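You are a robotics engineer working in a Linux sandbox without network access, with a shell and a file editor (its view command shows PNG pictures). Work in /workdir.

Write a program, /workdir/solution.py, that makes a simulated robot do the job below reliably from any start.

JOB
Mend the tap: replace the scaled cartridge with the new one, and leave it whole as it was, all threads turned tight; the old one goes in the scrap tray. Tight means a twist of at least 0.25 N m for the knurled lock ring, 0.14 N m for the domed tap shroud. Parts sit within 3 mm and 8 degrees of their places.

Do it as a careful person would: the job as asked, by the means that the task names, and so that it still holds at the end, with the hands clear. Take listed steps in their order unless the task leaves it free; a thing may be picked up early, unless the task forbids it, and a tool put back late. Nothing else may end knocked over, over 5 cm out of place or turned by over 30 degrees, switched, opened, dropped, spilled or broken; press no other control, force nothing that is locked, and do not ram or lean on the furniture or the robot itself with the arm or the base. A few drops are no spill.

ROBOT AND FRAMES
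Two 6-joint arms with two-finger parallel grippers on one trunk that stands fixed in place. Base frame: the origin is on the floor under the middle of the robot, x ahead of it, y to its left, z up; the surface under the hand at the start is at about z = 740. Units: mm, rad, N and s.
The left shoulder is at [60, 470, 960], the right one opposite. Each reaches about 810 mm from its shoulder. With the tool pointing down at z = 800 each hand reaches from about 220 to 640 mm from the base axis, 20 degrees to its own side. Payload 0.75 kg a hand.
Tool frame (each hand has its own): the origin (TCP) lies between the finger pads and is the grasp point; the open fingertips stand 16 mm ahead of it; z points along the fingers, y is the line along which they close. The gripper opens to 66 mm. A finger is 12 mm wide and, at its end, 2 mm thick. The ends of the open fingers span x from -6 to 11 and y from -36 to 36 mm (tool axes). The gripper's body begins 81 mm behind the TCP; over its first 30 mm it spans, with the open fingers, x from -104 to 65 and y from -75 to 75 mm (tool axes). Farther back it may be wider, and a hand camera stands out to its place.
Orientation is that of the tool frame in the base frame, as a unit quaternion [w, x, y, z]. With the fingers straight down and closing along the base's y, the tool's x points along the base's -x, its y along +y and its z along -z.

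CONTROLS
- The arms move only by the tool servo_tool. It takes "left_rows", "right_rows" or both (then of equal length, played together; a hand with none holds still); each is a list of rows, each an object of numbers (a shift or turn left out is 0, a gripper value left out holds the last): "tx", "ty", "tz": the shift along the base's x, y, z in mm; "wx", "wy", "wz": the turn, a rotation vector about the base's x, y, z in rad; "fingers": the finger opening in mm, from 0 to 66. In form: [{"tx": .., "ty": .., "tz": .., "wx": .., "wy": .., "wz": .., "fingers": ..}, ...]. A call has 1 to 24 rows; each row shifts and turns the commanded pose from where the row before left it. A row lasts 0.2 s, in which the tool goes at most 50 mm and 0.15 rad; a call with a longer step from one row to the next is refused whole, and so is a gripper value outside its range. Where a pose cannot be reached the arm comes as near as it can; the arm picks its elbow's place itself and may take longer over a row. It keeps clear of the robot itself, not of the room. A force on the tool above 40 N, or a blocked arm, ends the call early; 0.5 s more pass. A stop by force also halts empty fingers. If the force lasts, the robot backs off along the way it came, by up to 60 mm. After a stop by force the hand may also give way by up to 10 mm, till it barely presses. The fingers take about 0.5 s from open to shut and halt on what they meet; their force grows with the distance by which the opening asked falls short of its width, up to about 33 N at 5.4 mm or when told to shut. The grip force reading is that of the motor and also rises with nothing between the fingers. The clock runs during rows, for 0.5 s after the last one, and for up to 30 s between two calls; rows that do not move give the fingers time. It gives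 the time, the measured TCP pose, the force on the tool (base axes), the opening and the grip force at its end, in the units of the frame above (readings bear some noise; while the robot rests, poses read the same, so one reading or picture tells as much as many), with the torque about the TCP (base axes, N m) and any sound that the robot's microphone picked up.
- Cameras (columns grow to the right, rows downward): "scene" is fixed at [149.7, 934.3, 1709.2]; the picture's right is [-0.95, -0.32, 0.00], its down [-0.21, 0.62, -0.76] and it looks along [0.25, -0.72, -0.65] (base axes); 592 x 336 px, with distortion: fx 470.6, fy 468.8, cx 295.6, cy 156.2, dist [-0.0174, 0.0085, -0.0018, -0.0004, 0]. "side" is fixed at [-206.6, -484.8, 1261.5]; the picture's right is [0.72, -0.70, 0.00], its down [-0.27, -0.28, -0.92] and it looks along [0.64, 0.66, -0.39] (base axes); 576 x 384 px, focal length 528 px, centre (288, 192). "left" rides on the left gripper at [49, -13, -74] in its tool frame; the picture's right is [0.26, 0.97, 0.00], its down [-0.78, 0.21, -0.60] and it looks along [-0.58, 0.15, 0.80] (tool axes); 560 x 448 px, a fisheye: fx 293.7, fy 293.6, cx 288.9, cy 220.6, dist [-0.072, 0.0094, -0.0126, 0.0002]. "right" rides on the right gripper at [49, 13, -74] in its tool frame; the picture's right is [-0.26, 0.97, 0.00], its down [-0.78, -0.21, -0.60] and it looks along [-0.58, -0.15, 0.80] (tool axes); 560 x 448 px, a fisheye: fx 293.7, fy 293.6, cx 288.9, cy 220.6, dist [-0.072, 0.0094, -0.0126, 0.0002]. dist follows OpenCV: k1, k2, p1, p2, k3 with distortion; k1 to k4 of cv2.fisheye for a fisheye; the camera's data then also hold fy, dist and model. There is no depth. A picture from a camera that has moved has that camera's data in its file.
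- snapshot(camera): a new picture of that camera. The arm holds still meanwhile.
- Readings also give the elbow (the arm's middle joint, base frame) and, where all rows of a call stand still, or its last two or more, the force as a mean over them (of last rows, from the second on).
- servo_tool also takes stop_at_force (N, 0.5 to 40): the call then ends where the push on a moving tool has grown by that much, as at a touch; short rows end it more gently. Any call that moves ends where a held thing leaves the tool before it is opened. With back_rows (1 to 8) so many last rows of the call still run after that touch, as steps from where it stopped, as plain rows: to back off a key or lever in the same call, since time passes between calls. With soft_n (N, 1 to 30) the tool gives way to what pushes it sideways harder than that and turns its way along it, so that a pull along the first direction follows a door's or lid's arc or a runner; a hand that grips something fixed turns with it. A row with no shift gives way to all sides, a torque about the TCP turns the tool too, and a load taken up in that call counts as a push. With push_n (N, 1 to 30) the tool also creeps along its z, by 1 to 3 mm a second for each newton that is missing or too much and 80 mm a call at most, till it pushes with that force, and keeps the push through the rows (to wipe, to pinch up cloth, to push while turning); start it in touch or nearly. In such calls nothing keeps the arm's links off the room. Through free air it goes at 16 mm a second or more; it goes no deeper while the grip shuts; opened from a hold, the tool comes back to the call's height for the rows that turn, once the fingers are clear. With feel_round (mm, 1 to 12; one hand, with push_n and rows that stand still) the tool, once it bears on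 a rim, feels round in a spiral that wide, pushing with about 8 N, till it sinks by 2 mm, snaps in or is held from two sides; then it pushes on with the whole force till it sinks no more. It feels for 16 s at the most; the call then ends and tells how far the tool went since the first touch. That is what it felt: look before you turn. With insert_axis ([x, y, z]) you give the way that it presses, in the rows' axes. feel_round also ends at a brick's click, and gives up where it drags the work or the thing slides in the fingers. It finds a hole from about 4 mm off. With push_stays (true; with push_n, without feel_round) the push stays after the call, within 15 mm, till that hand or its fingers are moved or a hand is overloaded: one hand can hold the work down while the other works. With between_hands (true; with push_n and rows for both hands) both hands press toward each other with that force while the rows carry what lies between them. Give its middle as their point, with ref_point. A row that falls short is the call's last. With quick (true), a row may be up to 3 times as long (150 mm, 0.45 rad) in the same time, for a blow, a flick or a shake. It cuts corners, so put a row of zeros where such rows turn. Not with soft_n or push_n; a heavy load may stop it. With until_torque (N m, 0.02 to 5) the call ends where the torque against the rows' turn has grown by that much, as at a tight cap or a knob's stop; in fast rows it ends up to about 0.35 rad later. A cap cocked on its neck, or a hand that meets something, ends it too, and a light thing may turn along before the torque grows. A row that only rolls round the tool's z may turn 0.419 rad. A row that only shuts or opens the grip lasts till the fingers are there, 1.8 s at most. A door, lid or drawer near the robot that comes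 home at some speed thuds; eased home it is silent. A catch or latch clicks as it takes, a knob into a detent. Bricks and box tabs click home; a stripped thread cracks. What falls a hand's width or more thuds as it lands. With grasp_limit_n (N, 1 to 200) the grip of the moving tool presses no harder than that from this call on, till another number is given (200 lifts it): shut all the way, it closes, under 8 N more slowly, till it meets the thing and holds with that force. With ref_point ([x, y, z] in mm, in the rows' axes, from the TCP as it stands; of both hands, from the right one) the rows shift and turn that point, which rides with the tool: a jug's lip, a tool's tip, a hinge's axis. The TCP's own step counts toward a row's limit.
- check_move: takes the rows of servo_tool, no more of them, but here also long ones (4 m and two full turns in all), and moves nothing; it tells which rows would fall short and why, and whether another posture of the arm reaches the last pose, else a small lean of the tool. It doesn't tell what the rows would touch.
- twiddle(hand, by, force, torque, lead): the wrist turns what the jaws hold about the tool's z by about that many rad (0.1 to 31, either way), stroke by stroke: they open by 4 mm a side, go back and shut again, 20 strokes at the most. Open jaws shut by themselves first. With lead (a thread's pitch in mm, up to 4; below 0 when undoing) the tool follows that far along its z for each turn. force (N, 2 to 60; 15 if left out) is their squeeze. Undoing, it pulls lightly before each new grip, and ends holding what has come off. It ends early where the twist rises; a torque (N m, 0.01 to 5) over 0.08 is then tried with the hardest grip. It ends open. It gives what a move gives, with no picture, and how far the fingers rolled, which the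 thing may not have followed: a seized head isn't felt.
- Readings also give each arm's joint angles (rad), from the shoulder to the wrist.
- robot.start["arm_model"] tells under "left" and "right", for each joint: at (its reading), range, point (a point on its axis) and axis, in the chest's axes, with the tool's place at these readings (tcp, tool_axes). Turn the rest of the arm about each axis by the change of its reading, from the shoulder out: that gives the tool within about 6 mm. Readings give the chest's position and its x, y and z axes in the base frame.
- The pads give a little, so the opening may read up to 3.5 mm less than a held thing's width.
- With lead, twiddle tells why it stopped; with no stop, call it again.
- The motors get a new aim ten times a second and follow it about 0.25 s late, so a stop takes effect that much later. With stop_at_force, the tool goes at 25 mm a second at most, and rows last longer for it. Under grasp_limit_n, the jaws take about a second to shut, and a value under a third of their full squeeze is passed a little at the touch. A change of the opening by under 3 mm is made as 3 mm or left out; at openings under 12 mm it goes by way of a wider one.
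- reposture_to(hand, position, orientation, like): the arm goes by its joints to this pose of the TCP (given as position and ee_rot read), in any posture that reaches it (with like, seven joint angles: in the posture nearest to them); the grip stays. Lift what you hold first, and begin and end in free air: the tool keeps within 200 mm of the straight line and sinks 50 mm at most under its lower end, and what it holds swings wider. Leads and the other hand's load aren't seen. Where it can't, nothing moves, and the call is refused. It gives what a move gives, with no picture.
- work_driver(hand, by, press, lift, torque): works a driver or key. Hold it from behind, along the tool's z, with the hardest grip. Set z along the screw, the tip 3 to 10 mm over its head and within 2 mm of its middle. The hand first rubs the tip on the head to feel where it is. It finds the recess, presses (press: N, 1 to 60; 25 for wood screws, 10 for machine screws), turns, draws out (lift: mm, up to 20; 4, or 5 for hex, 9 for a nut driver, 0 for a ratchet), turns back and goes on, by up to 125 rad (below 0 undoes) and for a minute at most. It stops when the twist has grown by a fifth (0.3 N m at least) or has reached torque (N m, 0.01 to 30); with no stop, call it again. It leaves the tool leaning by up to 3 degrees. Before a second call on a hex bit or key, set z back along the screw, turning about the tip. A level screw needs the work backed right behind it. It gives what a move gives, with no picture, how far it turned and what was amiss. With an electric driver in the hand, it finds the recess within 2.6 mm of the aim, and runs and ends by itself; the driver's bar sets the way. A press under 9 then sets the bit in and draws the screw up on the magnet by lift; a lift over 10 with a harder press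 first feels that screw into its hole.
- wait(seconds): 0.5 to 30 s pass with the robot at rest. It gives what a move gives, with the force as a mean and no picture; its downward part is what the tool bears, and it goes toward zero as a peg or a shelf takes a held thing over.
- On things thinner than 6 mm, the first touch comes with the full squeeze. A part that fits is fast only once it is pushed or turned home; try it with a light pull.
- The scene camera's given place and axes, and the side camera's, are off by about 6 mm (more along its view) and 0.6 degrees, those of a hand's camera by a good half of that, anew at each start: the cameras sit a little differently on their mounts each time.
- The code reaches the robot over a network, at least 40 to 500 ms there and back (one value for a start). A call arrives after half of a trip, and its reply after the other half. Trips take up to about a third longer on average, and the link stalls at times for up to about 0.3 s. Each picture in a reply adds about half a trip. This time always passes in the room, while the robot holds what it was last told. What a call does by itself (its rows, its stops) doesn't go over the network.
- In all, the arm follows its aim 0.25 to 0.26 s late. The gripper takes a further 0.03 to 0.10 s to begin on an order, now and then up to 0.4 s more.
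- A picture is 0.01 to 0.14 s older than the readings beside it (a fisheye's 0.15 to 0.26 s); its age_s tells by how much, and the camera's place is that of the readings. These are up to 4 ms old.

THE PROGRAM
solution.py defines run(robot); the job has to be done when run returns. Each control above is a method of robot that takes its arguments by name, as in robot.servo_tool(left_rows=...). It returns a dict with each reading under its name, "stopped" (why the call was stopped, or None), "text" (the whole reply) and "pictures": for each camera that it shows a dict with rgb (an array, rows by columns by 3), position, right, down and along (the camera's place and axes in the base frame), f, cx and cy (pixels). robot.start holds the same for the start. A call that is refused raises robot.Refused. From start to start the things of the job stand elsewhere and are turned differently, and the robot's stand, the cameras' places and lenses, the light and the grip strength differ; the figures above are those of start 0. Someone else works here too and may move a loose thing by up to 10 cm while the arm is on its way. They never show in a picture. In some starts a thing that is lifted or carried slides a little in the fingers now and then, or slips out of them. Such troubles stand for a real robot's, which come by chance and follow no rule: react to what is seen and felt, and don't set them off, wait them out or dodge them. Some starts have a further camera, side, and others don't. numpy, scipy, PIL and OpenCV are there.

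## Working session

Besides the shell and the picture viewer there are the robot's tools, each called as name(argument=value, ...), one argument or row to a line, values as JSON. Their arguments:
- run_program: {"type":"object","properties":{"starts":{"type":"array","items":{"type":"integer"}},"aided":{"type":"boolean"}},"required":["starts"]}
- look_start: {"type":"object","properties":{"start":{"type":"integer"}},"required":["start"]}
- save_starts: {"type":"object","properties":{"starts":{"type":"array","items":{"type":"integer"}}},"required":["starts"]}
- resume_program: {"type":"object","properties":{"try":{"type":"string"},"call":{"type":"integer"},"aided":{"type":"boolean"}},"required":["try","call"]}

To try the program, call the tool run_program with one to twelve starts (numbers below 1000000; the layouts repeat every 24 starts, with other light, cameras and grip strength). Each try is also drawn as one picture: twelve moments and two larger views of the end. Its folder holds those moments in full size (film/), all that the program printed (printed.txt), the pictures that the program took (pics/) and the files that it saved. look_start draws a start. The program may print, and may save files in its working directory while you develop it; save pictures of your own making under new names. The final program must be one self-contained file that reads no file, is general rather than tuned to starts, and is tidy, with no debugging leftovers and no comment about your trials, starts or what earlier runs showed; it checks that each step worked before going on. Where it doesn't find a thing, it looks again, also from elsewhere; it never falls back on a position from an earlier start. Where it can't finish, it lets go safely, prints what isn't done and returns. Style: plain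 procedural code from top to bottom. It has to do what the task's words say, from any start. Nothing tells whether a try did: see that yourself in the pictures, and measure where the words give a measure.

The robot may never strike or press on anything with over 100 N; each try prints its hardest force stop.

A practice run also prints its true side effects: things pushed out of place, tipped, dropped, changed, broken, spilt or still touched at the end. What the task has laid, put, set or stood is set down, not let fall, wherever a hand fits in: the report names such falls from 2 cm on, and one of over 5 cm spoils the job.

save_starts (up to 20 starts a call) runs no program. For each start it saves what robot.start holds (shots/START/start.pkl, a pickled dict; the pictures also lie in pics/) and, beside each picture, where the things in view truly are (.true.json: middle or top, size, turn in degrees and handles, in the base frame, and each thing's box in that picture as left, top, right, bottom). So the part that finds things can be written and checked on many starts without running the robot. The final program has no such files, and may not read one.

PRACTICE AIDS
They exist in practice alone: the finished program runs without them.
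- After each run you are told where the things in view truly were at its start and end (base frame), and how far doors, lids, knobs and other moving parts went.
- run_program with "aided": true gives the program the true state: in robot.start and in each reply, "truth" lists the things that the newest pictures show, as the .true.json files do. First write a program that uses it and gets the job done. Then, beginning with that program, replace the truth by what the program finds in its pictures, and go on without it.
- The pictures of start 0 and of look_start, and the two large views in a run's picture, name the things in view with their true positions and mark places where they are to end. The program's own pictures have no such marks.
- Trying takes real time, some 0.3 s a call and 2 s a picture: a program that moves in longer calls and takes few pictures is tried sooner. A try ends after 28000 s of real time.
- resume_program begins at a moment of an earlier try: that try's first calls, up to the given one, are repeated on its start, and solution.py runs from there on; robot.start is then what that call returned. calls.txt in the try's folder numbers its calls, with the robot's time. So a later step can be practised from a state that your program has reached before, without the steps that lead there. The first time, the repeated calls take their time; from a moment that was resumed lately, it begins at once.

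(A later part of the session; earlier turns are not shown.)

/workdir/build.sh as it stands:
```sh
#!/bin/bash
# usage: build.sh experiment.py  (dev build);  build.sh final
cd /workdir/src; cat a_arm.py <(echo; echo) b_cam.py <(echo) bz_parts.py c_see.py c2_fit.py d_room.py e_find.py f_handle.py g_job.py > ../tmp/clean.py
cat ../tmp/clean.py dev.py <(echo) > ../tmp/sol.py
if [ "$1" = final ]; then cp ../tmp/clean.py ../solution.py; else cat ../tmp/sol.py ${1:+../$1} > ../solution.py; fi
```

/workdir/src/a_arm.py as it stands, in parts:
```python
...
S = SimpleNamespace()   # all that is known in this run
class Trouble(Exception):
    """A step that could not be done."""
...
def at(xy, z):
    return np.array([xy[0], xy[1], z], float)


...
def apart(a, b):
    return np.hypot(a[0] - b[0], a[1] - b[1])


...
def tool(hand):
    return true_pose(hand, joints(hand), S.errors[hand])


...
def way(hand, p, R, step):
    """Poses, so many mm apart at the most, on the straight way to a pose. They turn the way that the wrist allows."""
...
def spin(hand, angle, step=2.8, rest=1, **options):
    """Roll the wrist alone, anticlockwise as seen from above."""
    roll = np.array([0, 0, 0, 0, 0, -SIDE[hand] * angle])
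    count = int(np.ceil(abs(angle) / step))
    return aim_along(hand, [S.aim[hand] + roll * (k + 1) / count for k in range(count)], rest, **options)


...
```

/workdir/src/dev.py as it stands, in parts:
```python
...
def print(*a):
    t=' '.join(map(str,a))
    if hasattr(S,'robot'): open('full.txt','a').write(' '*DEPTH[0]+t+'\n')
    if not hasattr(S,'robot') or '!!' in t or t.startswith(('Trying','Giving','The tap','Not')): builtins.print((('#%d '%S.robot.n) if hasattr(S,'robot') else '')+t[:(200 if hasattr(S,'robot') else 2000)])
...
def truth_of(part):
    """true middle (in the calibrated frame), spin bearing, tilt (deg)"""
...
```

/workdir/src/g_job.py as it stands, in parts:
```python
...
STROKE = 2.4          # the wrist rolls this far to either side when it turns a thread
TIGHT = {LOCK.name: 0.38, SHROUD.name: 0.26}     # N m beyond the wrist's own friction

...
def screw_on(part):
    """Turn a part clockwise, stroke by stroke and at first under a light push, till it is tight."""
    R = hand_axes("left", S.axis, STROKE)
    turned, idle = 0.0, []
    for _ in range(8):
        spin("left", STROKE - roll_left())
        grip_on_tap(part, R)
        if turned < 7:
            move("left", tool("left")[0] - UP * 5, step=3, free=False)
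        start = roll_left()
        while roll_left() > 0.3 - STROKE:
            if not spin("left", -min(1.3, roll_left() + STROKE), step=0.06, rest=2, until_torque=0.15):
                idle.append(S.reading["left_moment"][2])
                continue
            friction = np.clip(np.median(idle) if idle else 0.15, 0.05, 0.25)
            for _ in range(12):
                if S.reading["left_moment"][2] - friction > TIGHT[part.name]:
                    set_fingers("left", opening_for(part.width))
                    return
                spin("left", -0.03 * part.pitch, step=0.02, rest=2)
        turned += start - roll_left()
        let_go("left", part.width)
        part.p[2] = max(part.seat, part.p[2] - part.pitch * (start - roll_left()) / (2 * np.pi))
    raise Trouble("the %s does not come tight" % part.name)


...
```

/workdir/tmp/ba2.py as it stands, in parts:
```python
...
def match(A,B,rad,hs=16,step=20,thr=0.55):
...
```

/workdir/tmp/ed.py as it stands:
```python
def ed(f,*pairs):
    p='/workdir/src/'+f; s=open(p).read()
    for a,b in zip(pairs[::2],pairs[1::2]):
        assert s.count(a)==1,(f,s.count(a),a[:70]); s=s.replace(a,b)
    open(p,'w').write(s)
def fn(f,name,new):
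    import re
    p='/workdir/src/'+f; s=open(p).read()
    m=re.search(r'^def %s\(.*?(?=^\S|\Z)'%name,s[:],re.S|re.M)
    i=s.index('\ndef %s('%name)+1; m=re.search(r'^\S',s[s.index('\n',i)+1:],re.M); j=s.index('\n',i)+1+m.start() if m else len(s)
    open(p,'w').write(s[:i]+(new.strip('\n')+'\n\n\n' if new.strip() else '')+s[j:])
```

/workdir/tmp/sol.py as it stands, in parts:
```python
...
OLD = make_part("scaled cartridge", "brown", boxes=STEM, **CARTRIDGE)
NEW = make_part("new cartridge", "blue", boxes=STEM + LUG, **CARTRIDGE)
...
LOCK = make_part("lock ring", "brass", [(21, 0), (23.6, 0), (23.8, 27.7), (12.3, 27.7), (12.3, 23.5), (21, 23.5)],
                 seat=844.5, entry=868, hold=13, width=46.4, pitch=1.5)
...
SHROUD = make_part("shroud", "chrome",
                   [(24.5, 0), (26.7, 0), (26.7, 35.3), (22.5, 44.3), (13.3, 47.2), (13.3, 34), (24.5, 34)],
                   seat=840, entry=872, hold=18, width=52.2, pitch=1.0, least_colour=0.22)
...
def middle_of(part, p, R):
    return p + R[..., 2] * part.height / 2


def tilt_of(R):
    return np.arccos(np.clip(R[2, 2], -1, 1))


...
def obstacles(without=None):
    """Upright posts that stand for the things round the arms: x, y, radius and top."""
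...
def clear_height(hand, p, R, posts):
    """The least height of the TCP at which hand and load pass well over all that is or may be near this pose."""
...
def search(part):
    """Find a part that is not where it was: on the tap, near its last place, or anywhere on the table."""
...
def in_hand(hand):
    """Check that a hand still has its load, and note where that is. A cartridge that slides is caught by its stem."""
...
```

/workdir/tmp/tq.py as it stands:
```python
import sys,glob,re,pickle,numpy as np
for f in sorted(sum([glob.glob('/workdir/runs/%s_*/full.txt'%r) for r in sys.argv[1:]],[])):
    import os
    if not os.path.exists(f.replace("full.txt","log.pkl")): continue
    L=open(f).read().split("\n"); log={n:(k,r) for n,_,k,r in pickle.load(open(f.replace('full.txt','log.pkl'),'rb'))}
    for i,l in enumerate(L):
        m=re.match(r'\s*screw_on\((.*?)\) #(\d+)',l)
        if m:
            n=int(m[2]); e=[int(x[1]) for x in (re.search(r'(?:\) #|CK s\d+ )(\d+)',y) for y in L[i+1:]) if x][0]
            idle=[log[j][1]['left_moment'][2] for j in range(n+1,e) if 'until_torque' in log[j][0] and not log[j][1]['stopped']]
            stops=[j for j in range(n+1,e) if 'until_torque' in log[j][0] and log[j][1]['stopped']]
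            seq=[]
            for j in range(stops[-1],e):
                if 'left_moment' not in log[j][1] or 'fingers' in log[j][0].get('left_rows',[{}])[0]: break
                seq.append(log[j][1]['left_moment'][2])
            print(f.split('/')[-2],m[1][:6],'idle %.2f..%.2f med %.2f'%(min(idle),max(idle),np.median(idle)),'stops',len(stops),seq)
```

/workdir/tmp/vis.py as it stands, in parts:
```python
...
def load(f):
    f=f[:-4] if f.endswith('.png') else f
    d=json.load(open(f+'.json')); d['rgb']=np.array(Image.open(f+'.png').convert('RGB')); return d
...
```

run_program(
  starts=[72,73,74,75,76,77,78,79],
  aided=true,
)

```text
start 72: the program ran to its end; ended at 1470 s after 758 calls; force stops 0; side effects: none; picture: runs/034_start72/film.png
truly, at the start (base frame, mm): new cartridge middle [296.0, 103.0, 779.0], turned 90.0 degrees; domed tap shroud middle [470.0, 135.0, 864.0], turned -90.0 degrees; tap lever middle [434.0, 135.0, 902.0], turned -90.0 degrees; scrap tray top [475.0, -140.0, 744.0], turned -90.0 degrees; scrap tray middle [475.0, -140.0, 751.0], turned -90.0 degrees; tap leaflet middle [697.0, 39.0, 873.0], turned -106.0 degrees
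truly, at the end (base frame, mm): new cartridge middle [469.0, 135.0, 865.0], turned -91.0 degrees; domed tap shroud middle [470.0, 135.0, 864.0], turned 172.0 degrees; tap lever middle [434.0, 134.0, 902.0], turned -89.0 degrees; scaled cartridge middle [476.0, -138.0, 783.0], turned -168.0 degrees; scrap tray top [475.0, -140.0, 744.0], turned -90.0 degrees; scrap tray middle [475.0, -140.0, 751.0], turned -90.0 degrees
#752 The tap is mended.

start 73: the program ran to its end; ended at 1776 s after 870 calls; force stops 0; side effects: none; picture: runs/034_start73/film.png
truly, at the start (base frame, mm): new cartridge middle [473.0, 24.0, 779.0], turned -79.0 degrees; domed tap shroud middle [470.0, 135.0, 864.0], turned -90.0 degrees; tap lever middle [434.0, 135.0, 902.0], turned -90.0 degrees; scrap tray top [467.0, -95.0, 744.0], turned -177.0 degrees; scrap tray middle [467.0, -95.0, 751.0], turned -177.0 degrees
truly, at the end (base frame, mm): new cartridge middle [468.0, 135.0, 865.0], turned -90.0 degrees; domed tap shroud middle [470.0, 135.0, 864.0], turned 171.0 degrees; tap lever middle [434.0, 135.0, 902.0], turned -90.0 degrees; scaled cartridge middle [465.0, -93.0, 783.0], turned -165.0 degrees; scrap tray top [467.0, -95.0, 744.0], turned -177.0 degrees; scrap tray middle [467.0, -95.0, 751.0], turned -177.0 degrees
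#646 Trying again: the hot limit ring did not sit right.
#864 The tap is mended.

start 74: the program ran to its end; ended at 1410 s after 794 calls; force stops 0; side effects: none; picture: runs/034_start74/film.png
truly, at the start (base frame, mm): new cartridge middle [477.0, -20.0, 779.0], turned 154.0 degrees; domed tap shroud middle [470.0, 135.0, 864.0], turned -90.0 degrees; tap lever middle [434.0, 135.0, 902.0], turned -90.0 degrees; scrap tray top [475.0, -140.0, 744.0], turned -90.0 degrees; scrap tray middle [475.0, -140.0, 751.0], turned -90.0 degrees
truly, at the end (base frame, mm): new cartridge middle [468.0, 135.0, 865.0], turned -87.0 degrees; domed tap shroud middle [470.0, 135.0, 864.0], turned -179.0 degrees; tap lever middle [434.0, 134.0, 902.0], turned -89.0 degrees; scaled cartridge middle [478.0, -135.0, 783.0], turned -165.0 degrees; scrap tray top [475.0, -140.0, 744.0], turned -90.0 degrees; scrap tray middle [475.0, -140.0, 751.0], turned -90.0 degrees
#788 The tap is mended.

start 75: the program ran to its end; ended at 1486 s after 849 calls; force stops 0; side effects: none; picture: runs/034_start75/film.png
truly, at the start (base frame, mm): new cartridge middle [438.0, 13.0, 779.0], turned -158.0 degrees; domed tap shroud middle [470.0, 135.0, 864.0], turned -90.0 degrees; tap lever middle [434.0, 135.0, 902.0], turned -90.0 degrees; scrap tray top [475.0, -140.0, 744.0], turned -90.0 degrees; scrap tray middle [475.0, -140.0, 751.0], turned -90.0 degrees
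truly, at the end (base frame, mm): new cartridge middle [468.0, 135.0, 865.0], turned -88.0 degrees; domed tap shroud middle [470.0, 135.0, 864.0], turned -179.0 degrees; tap lever middle [434.0, 134.0, 902.0], turned -88.0 degrees; scaled cartridge middle [473.0, -139.0, 783.0], turned -172.0 degrees; scrap tray top [475.0, -140.0, 744.0], turned -90.0 degrees; scrap tray middle [475.0, -140.0, 751.0], turned -90.0 degrees
#843 The tap is mended.

start 76: the program ran to its end; ended at 1677 s after 773 calls; force stops 0; side effects: none; picture: runs/034_start76/film.png
truly, at the start (base frame, mm): new cartridge middle [490.0, 20.0, 779.0], turned -128.0 degrees; domed tap shroud middle [470.0, 135.0, 864.0], turned -90.0 degrees; tap lever middle [434.0, 135.0, 902.0], turned -90.0 degrees; scrap tray top [475.0, -140.0, 744.0], turned -90.0 degrees; scrap tray middle [475.0, -140.0, 751.0], turned -90.0 degrees
truly, at the end (base frame, mm): new cartridge middle [469.0, 135.0, 865.0], turned -90.0 degrees; domed tap shroud middle [470.0, 135.0, 864.0], turned -143.0 degrees; tap lever middle [434.0, 135.0, 902.0], turned -90.0 degrees; scaled cartridge middle [473.0, -139.0, 783.0], turned -170.0 degrees; scrap tray top [475.0, -140.0, 744.0], turned -90.0 degrees; scrap tray middle [475.0, -140.0, 751.0], turned -90.0 degrees
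#767 The tap is mended.

start 77: the program ran to its end; ended at 1410 s after 783 calls; force stops 0; side effects: none; picture: runs/034_start77/film.png
truly, at the start (base frame, mm): new cartridge middle [398.0, 183.0, 779.0], turned 13.0 degrees; domed tap shroud middle [470.0, 135.0, 864.0], turned -90.0 degrees; tap lever middle [434.0, 135.0, 902.0], turned -90.0 degrees; scrap tray top [475.0, -140.0, 744.0], turned -90.0 degrees; scrap tray middle [475.0, -140.0, 751.0], turned -90.0 degrees
truly, at the end (base frame, mm): new cartridge middle [468.0, 135.0, 865.0], turned -90.0 degrees; domed tap shroud middle [470.0, 135.0, 864.0], turned -179.0 degrees; tap lever middle [434.0, 133.0, 902.0], turned -87.0 degrees; scaled cartridge middle [475.0, -141.0, 783.0], turned -176.0 degrees; scrap tray top [475.0, -140.0, 744.0], turned -90.0 degrees; scrap tray middle [475.0, -140.0, 751.0], turned -90.0 degrees
#777 The tap is mended.

start 78: the program ran to its end; ended at 1615 s after 787 calls; force stops 0; side effects: none; picture: runs/034_start78/film.png
truly, at the start (base frame, mm): new cartridge middle [362.0, 103.0, 779.0], turned 105.0 degrees; domed tap shroud middle [470.0, 135.0, 864.0], turned -90.0 degrees; tap lever middle [434.0, 135.0, 902.0], turned -90.0 degrees; scrap tray top [475.0, -140.0, 744.0], turned -90.0 degrees; scrap tray middle [475.0, -140.0, 751.0], turned -90.0 degrees
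truly, at the end (base frame, mm): new cartridge middle [468.0, 135.0, 865.0], turned -91.0 degrees; domed tap shroud middle [470.0, 135.0, 864.0], turned 168.0 degrees; tap lever middle [434.0, 134.0, 902.0], turned -88.0 degrees; scaled cartridge middle [479.0, -133.0, 783.0], turned -180.0 degrees; scrap tray top [475.0, -140.0, 744.0], turned -90.0 degrees; scrap tray middle [475.0, -140.0, 751.0], turned -90.0 degrees
#781 The tap is mended.

start 79: the program ran to its end; ended at 1690 s after 891 calls; force stops 0; side effects: none; picture: runs/034_start79/film.png
truly, at the start (base frame, mm): new cartridge middle [374.0, -59.0, 779.0], turned 123.0 degrees; domed tap shroud middle [470.0, 135.0, 864.0], turned -90.0 degrees; tap lever middle [434.0, 135.0, 902.0], turned -90.0 degrees; scrap tray top [504.0, -6.0, 744.0], turned 10.0 degrees; scrap tray middle [504.0, -6.0, 751.0], turned 10.0 degrees
truly, at the end (base frame, mm): new cartridge middle [468.0, 135.0, 865.0], turned -87.0 degrees; domed tap shroud middle [470.0, 135.0, 864.0], turned 179.0 degrees; tap lever middle [434.0, 134.0, 902.0], turned -88.0 degrees; scaled cartridge middle [502.0, -4.0, 783.0], turned -169.0 degrees; scrap tray top [504.0, -6.0, 744.0], turned 10.0 degrees
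#479 Trying again: the lock ring is not where it was.
#885 The tap is mended.
```

```bash
cd /workdir; python3 tmp/tq.py 034; grep -n -A16 "put_on(shroud" runs/034_start76/full.txt | cut -c1-180; grep -n -B16 -A14 "did not sit" runs/034_start73/full.txt | cut -c1-180; grep -c "left the tool" runs/034_*/full.txt
```

```text
034_start72 lock r idle 0.10..0.20 med 0.15 stops 1 [-0.48, 0.57]
034_start72 shroud idle 0.09..0.30 med 0.12 stops 1 [-0.29, 0.31, 0.38, 0.35, 0.39]
034_start73 lock r idle 0.09..0.19 med 0.16 stops 1 [0.04, 0.6]
034_start73 shroud idle 0.07..0.32 med 0.10 stops 1 [-0.33, 0.25, 0.52]
034_start74 lock r idle 0.14..0.25 med 0.17 stops 1 [-0.49, 0.58]
034_start74 shroud idle 0.11..0.42 med 0.15 stops 1 [-0.3, 0.47]
034_start75 lock r idle 0.11..0.22 med 0.15 stops 1 [-0.31, 0.33, 0.43, 0.43, 0.5, 0.59]
034_start75 shroud idle 0.12..0.20 med 0.15 stops 1 [-0.33, 0.08, 0.15, 0.3, 0.3, 0.33, 0.33, 0.42]
034_start76 lock r idle 0.09..0.19 med 0.15 stops 1 [-0.04, 0.51, 0.6]
034_start76 shroud idle 0.06..0.16 med 0.12 stops 1 [-0.35, 0.39]
034_start77 lock r idle 0.10..0.22 med 0.16 stops 1 [-0.46, 0.5, 0.56]
034_start77 shroud idle 0.10..0.38 med 0.15 stops 1 [-0.37, 0.37, 0.82]
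034_start78 lock r idle 0.09..0.19 med 0.15 stops 1 [-0.28, 0.35, 0.46, 0.59]
034_start78 shroud idle 0.08..0.24 med 0.13 stops 1 [-0.3, 0.37, 0.35, 0.34, 0.37, 0.46]
034_start79 lock r idle 0.07..0.28 med 0.17 stops 1 [-0.57, 0.59]
034_start79 shroud idle 0.10..0.37 med 0.15 stops 1 [-0.35, 0.34, 0.69]
103:put_on(shroud) #615
104- take_off(shroud) #615
105- pick_up(shroud, left lean 0.00 cost 0.0) #615
106-  fit locate shroud v52 OK e 0.63 c 0.49 mid [383.  302.6 763.6] tilt 0.0 moved [-0.  -0.1  0. ] | true d [ 0.1 -0.   0.4] tilt 0
107- fit see_load shroud v53 OK e 0.48 c 0.33 mid [473.5 143.9 935.8] tilt 0.2 moved [-0.3  0.6 -0.5] | true d [ 0.4 -0.3  0.2] tilt 0
108- fit see_load shroud v54 OK e 0.45 c 0.25 mid [473.4 142.6 899.7] tilt 0.3 moved [0.1 0.  0.2] | true d [-0.5 -0.1  0.3] tilt 0
109- sink(shroud, [474. 142. 867.], R) #637
110-  -> True z-seat 2.9
111- screw_on(shroud) #644
112- fit found_on_tap shroud v57 OK e 0.57 c 0.68 mid [473.9 142.4 863.1] tilt 0.2 moved [ 0.  -0.2 -1.2] | true d [-0.   0.2  0.9] tilt 0
113-CK s12 715
114-put_on(lever) #715
115- take_off(lever) #715
116- pick_up(lever, left lean 0.00 cost 0.0) #715
117-  fit locate lever v58 OK e 0.56 c 0.73 mid [451.9 560.3 752.5] tilt 0.0 moved [-5.4 -1.1  0. ] | true d [ 0.4  0.5 -0.5] tilt 0 dyaw -0
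118- fit see_load lever v59 OK e 0.44 c 0.68 mid [473.7 142.9 926.1] tilt 0.6 moved [ 0.   0.3 -0.3] | true d [ 0.1  0.1 -0.1] tilt 1 dyaw -0
119- fit see_load lever v60 OK e 0.41 c 0.67 mid [474.2 142.2 920.6] tilt 0.3 moved [ 0.5 -0.2 -0.1] | true d [-0.3  0.3  0.4] tilt 1 dyaw 0
96- fit found_on_tap lock ring v47 OK e 0.43 c 0.85 mid [478.  136.2 858.6] tilt 0.0 moved [ 0.2 -0.3 -0.8] | true d [-0.2  0.3 -0.6] tilt 0
97-CK s10 581
98-put_on(hot limit ring) #581
99- take_off(hot limit ring) #581
100- pick_up(hot limit ring, left lean 0.00 cost 0.0) #581
101-  fit locate hot limit ring v48 OK e 0.63 c 0.83 mid [331.5 388.6 744.5] tilt 0.0 moved [-0. -0.  0.] | true d [-0.4  0.5 -0.5] tilt 0
102- fit see_load hot limit ring v49 OK e 0.48 c 0.64 mid [478.7 138.  917.7] tilt 1.1 moved [ 0.8  1.1 -0.1] | true d [-0.8 -0.5  0.3] tilt 0
103- fit see_load hot limit ring v50 OK e 0.45 c 0.51 mid [478.2 135.8 893.3] tilt 0.3 moved [ 0.1 -0.2 -0.2] | true d [-0.3 -0.3 -0.3] tilt 1
104- sink(hot limit ring, [478. 136. 890.], R) #608
105-  -> True z-seat -0.4
106- fit found_on_tap hot limit ring v53 OK e 0.43 c 0.50 mid [477.9 136.  879.9] tilt 0.1 moved [ 0.  -0.4  3.4] | true d [-0.  -0.6 -3.9] tilt 0
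107- take_off(hot limit ring) #625
108-  draw_off(hot limit ring) #631
109-  set_down(left, [330. 390. 740.]) #633
110-   fit see_load hot limit ring v54 OK e 0.55 c 0.69 mid [327.4 390.4 761.7] tilt 1.3 moved [-0.2 -0.2 -3. ] | true d [-0.2 -0.3 -0.7] tilt 1
111-   fit locate hot limit ring v55 OK e 0.64 c 0.85 mid [333.8 389.  744.5] tilt 0.0 moved [0.4 0.2 0. ] | true d [-0.6  0.1 -0.5] tilt 0
112:Trying again: the hot limit ring did not sit right.
113-free_hand(left) #646
114-search(hot limit ring) #650
115- found_near(hot limit ring, [334. 389. 745.]) #650
116-  fit found_near hot limit ring v58 OK e 0.72 c 0.92 mid [333.8 388.9 744.6] tilt 0.4 moved [-0.  -0.1  0.1] | true d [-0.6  0.2 -0.6] tilt 0
117-put_on(hot limit ring) #660
118- take_off(hot limit ring) #660
119- pick_up(hot limit ring, left lean 0.00 cost 0.0) #660
120-  fit locate hot limit ring v59 OK e 0.62 c 0.82 mid [333.8 389.  744.5] tilt 0.0 moved [-0.   0.1  0. ] | true d [-0.6  0.1 -0.5] tilt 0
121- fit see_load hot limit ring v60 OK e 0.53 c 0.69 mid [478.4 137.1 917.5] tilt 1.0 moved [ 0.3  0.8 -0.2] | true d [-0.6 -0.6  0.5] tilt 0
122- fit see_load hot limit ring v61 OK e 0.41 c 0.53 mid [477.8 137.4 893.3] tilt 0.2 moved [-0.3  0.3 -0.1] | true d [ 0.   0.1 -0.3] tilt 1
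123- sink(hot limit ring, [480. 136. 891.], R) #686
124-  -> True z-seat -0.4
125- fit found_on_tap hot limit ring v64 OK e 0.47 c 0.50 mid [478.  135.7 876.9] tilt 0.1 moved [ 0.1 -0.8  0.4] | true d [-0.1 -0.2 -0.9] tilt 0
126-CK s11 703
runs/034_start72/full.txt:0
runs/034_start73/full.txt:0
runs/034_start74/full.txt:0
runs/034_start75/full.txt:0
runs/034_start76/full.txt:0
runs/034_start77/full.txt:0
runs/034_start78/full.txt:0
runs/034_start79/full.txt:0
```

```bash
cd /workdir; cat > tmp/tq3.py <<'E'
import sys,glob,re,pickle,os,numpy as np
for f in sorted(sum([glob.glob('/workdir/runs/%s_*/full.txt'%r) for r in sys.argv[2:]],[])):
    if not os.path.exists(f.replace("full.txt","log.pkl")): continue
    L=open(f).read().split("\n"); log={n:(k,r) for n,_,k,r in pickle.load(open(f.replace('full.txt','log.pkl'),'rb'))}
    for i,l in enumerate(L):
        m=re.match(r'\s*screw_on\((.*?)\) #(\d+)',l)
        if m and sys.argv[1] in m[1]:
            n=int(m[2]); e=[int(x[1]) for x in (re.search(r'(?:\) #|CK s\d+ )(\d+)',y) for y in L[i+1:]) if x][0]
            tot=0; q=None; seq=[]; y0=None
            for j in range(n,e):
                k,r=log[j]
                if 'left_joint angles' not in r: continue
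                for t in r.get('truth') or []:
                    if sys.argv[1] in t['name']: y1=t.get('yaw'); y0=y0 if y0 is not None else y1
                q1=r['left_joint angles'][6]
                if q is not None and r['left_gripper_force']>20 and log[j-1][1].get('left_gripper_force',0)>20:
                    tot+=q-q1
                    if tot>16: seq.append('%.2f:%.2f%s'%(tot,r['left_moment'][2],'!' if r['stopped'] else ''))
                q=q1
            print(f.split('/')[-2],' '.join(seq[-12:]))
E
python3 tmp/tq3.py shroud 034 031; python3 tmp/tq3.py lock 034
```

```text
031_start50 16.90:0.15 18.20:0.17 19.08:0.19 19.08:-0.18 19.28:-0.39! 19.28:0.24 19.31:0.36 19.33:0.38 19.36:0.39 19.39:0.39 19.42:0.60 19.42:-0.31
031_start58 17.11:0.12 18.42:0.16 19.14:-0.36! 19.15:0.37 19.16:0.59 19.16:-0.19
031_start61 18.86:0.25 18.86:-0.07 19.00:-0.31! 19.01:0.33 19.04:0.33 19.07:0.30 19.10:0.35 19.13:0.36 19.16:0.39 19.19:0.41 19.20:0.87 19.20:-0.21
031_start62 16.97:0.13 18.27:0.14 19.17:0.36 19.17:0.08 19.32:-0.09! 19.33:0.67 19.33:0.04
031_start65 16.77:0.12 18.07:0.13 18.89:0.20 18.89:0.04 19.26:-0.39! 19.27:0.39 19.29:0.37 19.31:0.89 19.30:-0.32
031_start67 17.05:0.14 18.35:0.15 18.97:-0.25! 18.97:0.39 18.99:0.63 18.99:-0.22
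031_start70 17.04:0.10 18.34:0.10 19.25:0.37 19.25:0.05 19.30:-0.41! 19.30:0.18 19.33:0.37 19.35:0.53 19.34:-0.31
031_start71 17.16:0.12 18.46:0.13 19.21:-0.32! 19.21:0.35 19.23:0.40 19.22:-0.27
034_start72 16.95:0.12 18.26:0.11 19.15:0.30 19.15:0.02 19.29:-0.29! 19.29:0.31 19.32:0.38 19.35:0.35 19.38:0.39
034_start73 16.98:0.19 18.29:0.09 19.17:0.32 19.18:0.21 19.30:-0.33! 19.30:0.25 19.32:0.52
034_start74 16.87:0.13 18.18:0.17 19.02:0.42 19.02:-0.01 19.14:-0.30! 19.14:0.47
034_start75 17.00:0.19 18.30:0.14 19.05:-0.33! 19.05:0.08 19.08:0.15 19.11:0.30 19.14:0.30 19.17:0.33 19.20:0.33 19.23:0.42
034_start76 17.04:0.15 18.35:0.15 19.20:-0.35! 19.21:0.39
034_start77 16.97:0.11 18.27:0.18 19.19:0.38 19.19:-0.22 19.33:-0.37! 19.33:0.37 19.34:0.82
034_start78 16.81:0.08 18.10:0.13 18.96:0.24 18.96:0.06 19.16:-0.30! 19.16:0.37 19.19:0.35 19.22:0.34 19.25:0.37 19.27:0.46
034_start79 16.79:0.15 18.08:0.18 18.92:0.37 18.92:0.20 19.04:-0.35! 19.04:0.34 19.07:0.69
034_start72 16.95:0.13 18.25:0.10 18.98:-0.48! 18.99:0.57
034_start73 16.97:0.16 18.27:0.17 19.14:0.04! 19.16:0.60
034_start74 16.86:0.14 18.16:0.17 19.02:0.25 19.02:0.01 19.13:-0.49! 19.13:0.58
034_start75 16.96:0.18 18.27:0.14 19.17:0.22 19.17:-0.10 19.34:-0.31! 19.36:0.33 19.40:0.43 19.45:0.43 19.49:0.50 19.54:0.59
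034_start76 17.04:0.15 18.34:0.15 19.24:-0.04! 19.26:0.51 19.30:0.60
034_start77 16.98:0.10 18.29:0.16 19.21:0.22 19.21:-0.14 19.55:-0.46! 19.56:0.50 19.60:0.56
034_start78 16.85:0.17 18.15:0.13 19.01:0.19 19.01:0.00 19.25:-0.28! 19.27:0.35 19.32:0.46 19.36:0.59
034_start79 16.78:0.15 18.08:0.07 18.92:0.28 18.92:0.04 19.02:-0.57! 19.02:0.59
```

```bash
cd /workdir/tmp && cat > e5.py <<'E'
from ed import *
ed('g_job.py','TIGHT = {LOCK.name: 0.38, SHROUD.name: 0.26} ','TIGHT = {LOCK.name: 0.42, SHROUD.name: 0.32} ',
'''            for _ in range(12):
                if S.reading''','''            for _ in range(20):
                if S.reading''','spin("left", -0.03 * part.pitch, step=0.02, rest=2)','spin("left", -0.02 * part.pitch, step=0.02, rest=2)')
E
python3 e5.py; cat > finj.py <<'E'
_travel=travel; RNG=[None]; DROPS={}
def travel(hand,p,R):
    part=S.load[hand]
    if RNG[0] is None: RNG[0]=np.random.default_rng(int(abs(S.axis[0])*1000))
    here,R0=tool(hand)
    if part is not None and apart(here,p)>60 and DROPS.get(part.name,0)<2 and RNG[0].random()<0.25:
        DROPS[part.name]=DROPS.get(part.name,0)+1
        poses=way(hand,p,R,10); q,Rq=poses[int(RNG[0].uniform(0.05,1)*len(poses))]
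        q=at(q,max(q[2],clear_height(hand,q,Rq,obstacles()))); _travel(hand,q,Rq); in_hand(hand)
        print('!! drop',part.name[:8],(part.p-at(S.axis,740)).round())
        r=S.robot.servo_tool(**{hand+'_rows':[{'fingers':min(66,part.gripped+8)},{},{},{},{},{}]})
        S.reading=S.robot.servo_tool(**{hand+'_rows':[{'fingers':0},{},{}]}); S.aim[hand]=S.aim[hand]
        raise Trouble('slip')
    return _travel(hand,p,R)
_search=search
def search(part):
    _search(part); t=truth_of(part)
    if DROPS.get(part.name): print('!!  at',part.place,(middle_of(part,part.p,part.R)-at(S.axis,740)).round(),'tilt %.0f'%np.degrees(tilt_of(part.R)),t and t[2])
E
cd ..; ./build.sh tmp/finj.py
```

```text
(no output)
```

run_program(
  starts=[80,81,82,83,84,85,86,87],
  aided=true,
)

```text
start 80: the program ran to its end; ended at 1022 s after 590 calls; force stops 1, the hardest at 44 N; side effects: none; picture: runs/035_start80/film.png
truly, at the start (base frame, mm): new cartridge middle [367.0, 128.0, 779.0], turned -164.0 degrees; domed tap shroud middle [470.0, 135.0, 864.0], turned -90.0 degrees; tap lever middle [434.0, 135.0, 902.0], turned -90.0 degrees; scrap tray top [426.0, -50.0, 744.0], turned -122.0 degrees; scrap tray middle [426.0, -50.0, 751.0], turned -122.0 degrees; tap leaflet middle [676.0, -66.0, 873.0], turned -99.0 degrees
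truly, at the end (base frame, mm): new cartridge middle [469.0, 135.0, 865.0], turned -93.0 degrees; thrust washer middle [501.0, 227.0, 743.0], turned 156.0 degrees; hot limit ring middle [358.0, 220.0, 744.0], turned -134.0 degrees; knurled lock ring middle [550.0, 398.0, 754.0], turned 174.0 degrees; domed tap shroud middle [388.0, 306.0, 764.0], turned 155.0 degrees; tap lever middle [410.0, 421.0, 752.0], turned -83.0 degrees; scaled cartridge middle [423.0, -50.0, 783.0], turned -156.0 degrees; scrap tray top [426.0, -50.0, 744.0], turned -122.0 degrees; scrap tray middle [426.0, -50.0, 751.0], turned -122.0 degrees
#64 !! drop lever [-10. 286. 101.]
#66 Trying again: slip.
#102 !!  at table [-20. 291.  12.] tilt 0 0
#173 !! drop hot limi [-17.  13. 189.]
#175 Trying again: slip.
#221 !!  at table [-110.   86.    4.] tilt 0 180
#472 !! drop thrust w [-58. 153.  99.]
#474 Trying again: slip.
#511 !!  at table [33. 92.  3.] tilt 0 180
#511 Trying again: no hand can take hold of the thrust washer.
#526 !!  at table [33. 92.  3.] tilt 0 180
#526 Trying again: no hand can take hold of the thrust washer.
#541 !!  at table [33. 92.  3.] tilt 0 180
#541 Trying again: no hand can take hold of the thrust washer.
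#556 !!  at table [32. 92.  3.] tilt 0 180
#556 Trying again: no hand can take hold of the thrust washer.
#570 !!  at table [32. 92.  3.] tilt 0 180
#570 Trying again: no hand can take hold of the thrust washer.
#584 !!  at table [32. 92.  3.] tilt 0 180
#584 Trying again: no hand can take hold of the thrust washer.
#584 Giving up: no hand can take hold of the thrust washer.
#590 Not done: put on the thrust washer.
#590 Not done: put on the lock ring.
#590 Not done: put on the hot limit ring.
#590 Not done: put on the shroud.
#590 Not done: put on the lever.

start 81: the program ran to its end; ended at 1056 s after 574 calls; force stops 0; side effects: none; picture: runs/035_start81/film.png
truly, at the start (base frame, mm): new cartridge middle [396.0, -23.0, 779.0], turned 143.0 degrees; domed tap shroud middle [470.0, 135.0, 864.0], turned -90.0 degrees; tap lever middle [434.0, 135.0, 902.0], turned -90.0 degrees; scrap tray top [475.0, -140.0, 744.0], turned -90.0 degrees; scrap tray middle [475.0, -140.0, 751.0], turned -90.0 degrees
truly, at the end (base frame, mm): 
#70 !! drop lever [ -8. 132. 133.]
#72 Trying again: slip.
#108 !!  at table [-36. 119.  12.] tilt 0 0
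#240 !! drop lock rin [-39. 134. 107.]
#242 Trying again: slip.
#278 !!  at table [-55. 196.  14.] tilt 179 None
#298 !! drop thrust w [-86.  11. 102.]
#300 Trying again: slip.
#336 !!  at table [-88.  13.   3.] tilt 0 None
#459 !! drop new cart [-43.  81.  99.]
#461 Trying again: slip.
#497 !!  at table [-74. 158.  17.] tilt 91 1
#497 Trying again: no hand can take hold of the new cartridge.
#511 !!  at table [-74. 158.  17.] tilt 91 1
#511 Trying again: no hand can take hold of the new cartridge.
#525 !!  at table [-74. 158.  17.] tilt 90 1
#525 Trying again: no hand can take hold of the new cartridge.
#539 !!  at table [-74. 158.  17.] tilt 91 1
#539 Trying again: no hand can take hold of the new cartridge.
#554 !!  at table [-74. 158.  17.] tilt 91 1
#554 Trying again: no hand can take hold of the new cartridge.
#568 !!  at table [-74. 158.  17.] tilt 90 1
#568 Trying again: no hand can take hold of the new cartridge.
#568 Giving up: no hand can take hold of the new cartridge.
#574 Not done: put on the new cartridge.
#574 Not done: put on the thrust washer.
#574 Not done: put on the lock ring.
#574 Not done: put on the hot limit ring.
#574 Not done: put on the shroud.
#574 Not done: put on the lever.

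start 82: the program ran to its end; ended at 1092 s after 616 calls; force stops 0; side effects: tap cartridge old was dropped, not set down; picture: runs/035_start82/film.png
truly, at the start (base frame, mm): new cartridge middle [472.0, -16.0, 779.0], turned 69.0 degrees; domed tap shroud middle [470.0, 135.0, 864.0], turned -90.0 degrees; tap lever middle [434.0, 135.0, 902.0], turned -90.0 degrees; scrap tray top [475.0, -140.0, 744.0], turned -90.0 degrees; scrap tray middle [475.0, -140.0, 751.0], turned -90.0 degrees
truly, at the end (base frame, mm): new cartridge middle [472.0, -16.0, 779.0], turned 69.0 degrees; thrust washer middle [413.0, 259.0, 743.0], turned -95.0 degrees; hot limit ring middle [310.0, 226.0, 744.0], turned -111.0 degrees; knurled lock ring middle [452.0, 387.0, 754.0], turned 170.0 degrees; domed tap shroud middle [380.0, 306.0, 764.0], turned 158.0 degrees; tap lever middle [413.0, 564.0, 752.0], turned -77.0 degrees; scaled cartridge middle [487.0, 16.0, 758.0], turned -111.0 degrees; scrap tray top [475.0, -140.0, 744.0], turned -90.0 degrees; scrap tray middle [475.0, -140.0, 751.0], turned -90.0 degrees
#66 !! drop lever [-19. 435. 103.]
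#68 Trying again: slip.
#104 !!  at table [-15. 437.  12.] tilt 0 0
#130 Trying again: the fingers did not close on the shroud.
#297 !! drop thrust w [-55. 125. 113.]
#299 Trying again: slip.
#335 !!  at table [-55. 125.   3.] tilt 0 0
#347 !! drop scaled c [-38. -45. 146.]
#349 Trying again: slip.
#448 !!  at table [  16. -118.   17.] tilt 89 90
#457 Trying again: no hand can take hold of the scaled cartridge.
#474 !!  at table [  16. -118.   17.] tilt 90 90
#483 Trying again: no hand can take hold of the scaled cartridge.
#499 !!  at table [  16. -118.   17.] tilt 90 90
#508 Trying again: no hand can take hold of the scaled cartridge.
#524 !!  at table [  16. -118.   17.] tilt 90 90
#533 Trying again: no hand can take hold of the scaled cartridge.
#550 !!  at table [  16. -118.   17.] tilt 90 90
#559 Trying again: no hand can take hold of the scaled cartridge.
#576 !!  at table [  16. -118.   17.] tilt 90 90
#585 Trying again: no hand can take hold of the scaled cartridge.
#601 !!  at table [  16. -118.   17.] tilt 89 90
#610 Trying again: no hand can take hold of the scaled cartridge.
#610 Giving up: no hand can take hold of the scaled cartridge.
#616 Not done: scrap the scaled cartridge.
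#616 Not done: put on the new cartridge.
#616 Not done: put on the thrust washer.
#616 Not done: put on the lock ring.
#616 Not done: put on the hot limit ring.
#616 Not done: put on the shroud.
#616 Not done: put on the lever.

start 83: the program ran to its end; ended at 1661 s after 907 calls; force stops 0; side effects: tap cartridge old was dropped, not set down; picture: runs/035_start83/film.png
truly, at the start (base frame, mm): new cartridge middle [325.0, 108.0, 779.0], turned -164.0 degrees; domed tap shroud middle [470.0, 135.0, 864.0], turned -90.0 degrees; tap lever middle [434.0, 135.0, 902.0], turned -90.0 degrees; scrap tray top [475.0, -140.0, 744.0], turned -90.0 degrees; scrap tray middle [475.0, -140.0, 751.0], turned -90.0 degrees
truly, at the end (base frame, mm): new cartridge middle [469.0, 135.0, 865.0], turned -93.0 degrees; domed tap shroud middle [470.0, 135.0, 864.0], turned -78.0 degrees; tap lever middle [434.0, 135.0, 902.0], turned -90.0 degrees; scaled cartridge middle [482.0, -97.0, 762.0], turned -89.0 degrees; scrap tray top [476.0, -140.0, 744.0], turned -91.0 degrees; scrap tray middle [476.0, -140.0, 751.0], turned -91.0 degrees
#124 !! drop shroud [-81. 124. 109.]
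#126 Trying again: slip.
#162 !!  at table [-100.  134.   24.] tilt 0 0
#342 !! drop scaled c [ -39. -233.  101.]
#344 Trying again: slip.
#394 !!  at table [  16. -232.   21.] tilt 90 90
#691 !! drop shroud [ -3.   4. 185.]
#693 Trying again: slip.
#707 !!  at tap [ -2.  13. 146.] tilt 28 29
#901 The tap is mended.

start 84: the program ran to its end; ended at 1746 s after 954 calls; force stops 0; side effects: none; picture: runs/035_start84/film.png
truly, at the start (base frame, mm): new cartridge middle [328.0, 108.0, 779.0], turned -165.0 degrees; domed tap shroud middle [470.0, 135.0, 864.0], turned -90.0 degrees; tap lever middle [434.0, 135.0, 902.0], turned -90.0 degrees; scrap tray top [475.0, -140.0, 744.0], turned -90.0 degrees; scrap tray middle [475.0, -140.0, 751.0], turned -90.0 degrees
truly, at the end (base frame, mm): new cartridge middle [468.0, 135.0, 865.0], turned -93.0 degrees; domed tap shroud middle [470.0, 135.0, 864.0], turned 57.0 degrees; tap lever middle [434.0, 135.0, 902.0], turned -90.0 degrees; scaled cartridge middle [475.0, -133.0, 783.0], turned -73.0 degrees; scrap tray top [475.0, -140.0, 744.0], turned -90.0 degrees; scrap tray middle [475.0, -140.0, 751.0], turned -90.0 degrees
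#226 !! drop thrust w [-13. 201. 104.]
#228 Trying again: slip.
#264 !!  at table [-13. 201.   3.] tilt 0 0
#277 !! drop scaled c [-53. -54.  97.]
#279 Trying again: slip.
#316 !!  at table [ -42. -129.   17.] tilt 90 90
#369 !!  at table [   6. -267.   43.] tilt 0 0
#654 !! drop shroud [-41.  80.  99.]
#656 Trying again: slip.
#692 !!  at table [-40. 196.  27.] tilt 89 90
#725 !!  at table [-85. 166.  24.] tilt 0 0
#850 !! drop lever [ -7. 245. 101.]
#852 Trying again: slip.
#888 !!  at table [-92. 378.  12.] tilt 0 0
#948 The tap is mended.

start 85: the program ran to its end; ended at 2350 s after 1161 calls; force stops 4, the hardest at 42 N; side effects: none; picture: runs/035_start85/film.png
truly, at the start (base frame, mm): new cartridge middle [528.0, 14.0, 779.0], turned 98.0 degrees; domed tap shroud middle [470.0, 135.0, 864.0], turned -90.0 degrees; tap lever middle [434.0, 135.0, 902.0], turned -90.0 degrees; scrap tray top [475.0, -140.0, 744.0], turned -90.0 degrees; scrap tray middle [475.0, -140.0, 751.0], turned -90.0 degrees
truly, at the end (base frame, mm): new cartridge middle [468.0, 135.0, 865.0], turned -89.0 degrees; domed tap shroud middle [470.0, 135.0, 864.0], turned 130.0 degrees; tap lever middle [434.0, 134.0, 902.0], turned -89.0 degrees; scaled cartridge middle [477.0, -138.0, 783.0], turned -170.0 degrees; scrap tray top [476.0, -141.0, 744.0], turned -90.0 degrees; scrap tray middle [476.0, -141.0, 751.0], turned -90.0 degrees
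#122 !! drop shroud [-12.  21. 195.]
#124 Trying again: slip.
#172 !!  at table [ -74. -194.   26.] tilt 89 90
#188 !! drop hot limi [-40.  68. 120.]
#190 Trying again: slip.
#226 !!  at table [-38. 128.   4.] tilt 0 0
#400 !! drop new cart [-47. -18. 145.]
#402 Trying again: slip.
#451 !!  at table [-46. -18.  67.] tilt 0 0
#660 Trying again: the new cartridge does not go onto the tap.
#684 !!  at table [-141.   71.   39.] tilt 0 0
#985 !!  at table [-101.  162.   27.] tilt 91 90
#1155 The tap is mended.

start 86: the program ran to its end; ended at 1717 s after 997 calls; force stops 1, the hardest at 40 N; side effects: none; picture: runs/035_start86/film.png
truly, at the start (base frame, mm): new cartridge middle [448.0, 37.0, 779.0], turned -10.0 degrees; domed tap shroud middle [520.0, 135.0, 864.0], turned -90.0 degrees; tap lever middle [484.0, 135.0, 902.0], turned -90.0 degrees; scrap tray top [525.0, -140.0, 744.0], turned -90.0 degrees; scrap tray middle [525.0, -140.0, 751.0], turned -90.0 degrees
truly, at the end (base frame, mm): new cartridge middle [518.0, 135.0, 865.0], turned -86.0 degrees; domed tap shroud middle [520.0, 135.0, 864.0], turned 171.0 degrees; tap lever middle [484.0, 134.0, 902.0], turned -88.0 degrees; scaled cartridge middle [527.0, -136.0, 783.0], turned -177.0 degrees; scrap tray top [525.0, -140.0, 744.0], turned -90.0 degrees; scrap tray middle [525.0, -140.0, 751.0], turned -90.0 degrees
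#469 Trying again: the lock ring is not where it was.
#530 !! drop lock rin [ -2.  87. 128.]
#532 Trying again: slip.
#568 !!  at table [ 19. 161.  14.] tilt 179 0
#602 !!  at table [-39. 200.  24.] tilt 90 90
#640 !!  at table [-39. 199.  14.] tilt 0 0
#991 The tap is mended.

start 87: the program ran to its end; ended at 2044 s after 1018 calls; force stops 0; side effects: none; picture: runs/035_start87/film.png
truly, at the start (base frame, mm): new cartridge middle [512.0, 13.0, 779.0], turned 159.0 degrees; domed tap shroud middle [470.0, 135.0, 864.0], turned -90.0 degrees; tap lever middle [434.0, 135.0, 902.0], turned -90.0 degrees; scrap tray top [475.0, -140.0, 744.0], turned -90.0 degrees; scrap tray middle [475.0, -140.0, 751.0], turned -90.0 degrees
truly, at the end (base frame, mm): new cartridge middle [512.0, 13.0, 779.0], turned 159.0 degrees; hot limit ring middle [470.0, 135.0, 876.0], turned -90.0 degrees; knurled lock ring middle [470.0, 135.0, 858.0], turned -90.0 degrees; domed tap shroud middle [204.0, 464.0, 766.0], turned -115.0 degrees; tap lever middle [418.0, 558.0, 752.0], turned -76.0 degrees; scaled cartridge middle [468.0, 135.0, 865.0], turned -90.0 degrees; scrap tray top [475.0, -140.0, 744.0], turned -90.0 degrees; scrap tray middle [475.0, -140.0, 751.0], turned -90.0 degrees
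#139 !! drop shroud [-23.  47. 190.]
#141 Trying again: slip.
#285 Trying again: the shroud cannot be found.
#428 Trying again: the shroud cannot be found.
#572 Trying again: the shroud cannot be found.
#715 Trying again: the shroud cannot be found.
#864 Trying again: the shroud cannot be found.
#1012 Trying again: the shroud cannot be found.
#1012 Giving up: the shroud cannot be found.
#1018 Not done: take off the shroud.
#1018 Not done: take off the hot limit ring.
#1018 Not done: take off the lock ring.
#1018 Not done: take off the thrust washer.
#1018 Not done: take off the scaled cartridge.
#1018 Not done: scrap the scaled cartridge.
#1018 Not done: put on the new cartridge.
#1018 Not done: put on the thrust washer.
#1018 Not done: put on the lock ring.
#1018 Not done: put on the hot limit ring.
#1018 Not done: put on the shroud.
#1018 Not done: put on the lever.
```

```bash
cd /workdir
python3 - <<'E'
from PIL import Image
a=Image.open('start0/pics/000_side.png'); b=Image.open('start0/pics/000_scene.png')
im=Image.new('RGB',(1184,768+672)); im.paste(a.resize((1152,768),Image.LANCZOS),(0,0)); im.paste(b.resize((1184,672),Image.LANCZOS),(0,768)); im.save('tmp/a.png')
E
```

```text
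(no output)
```

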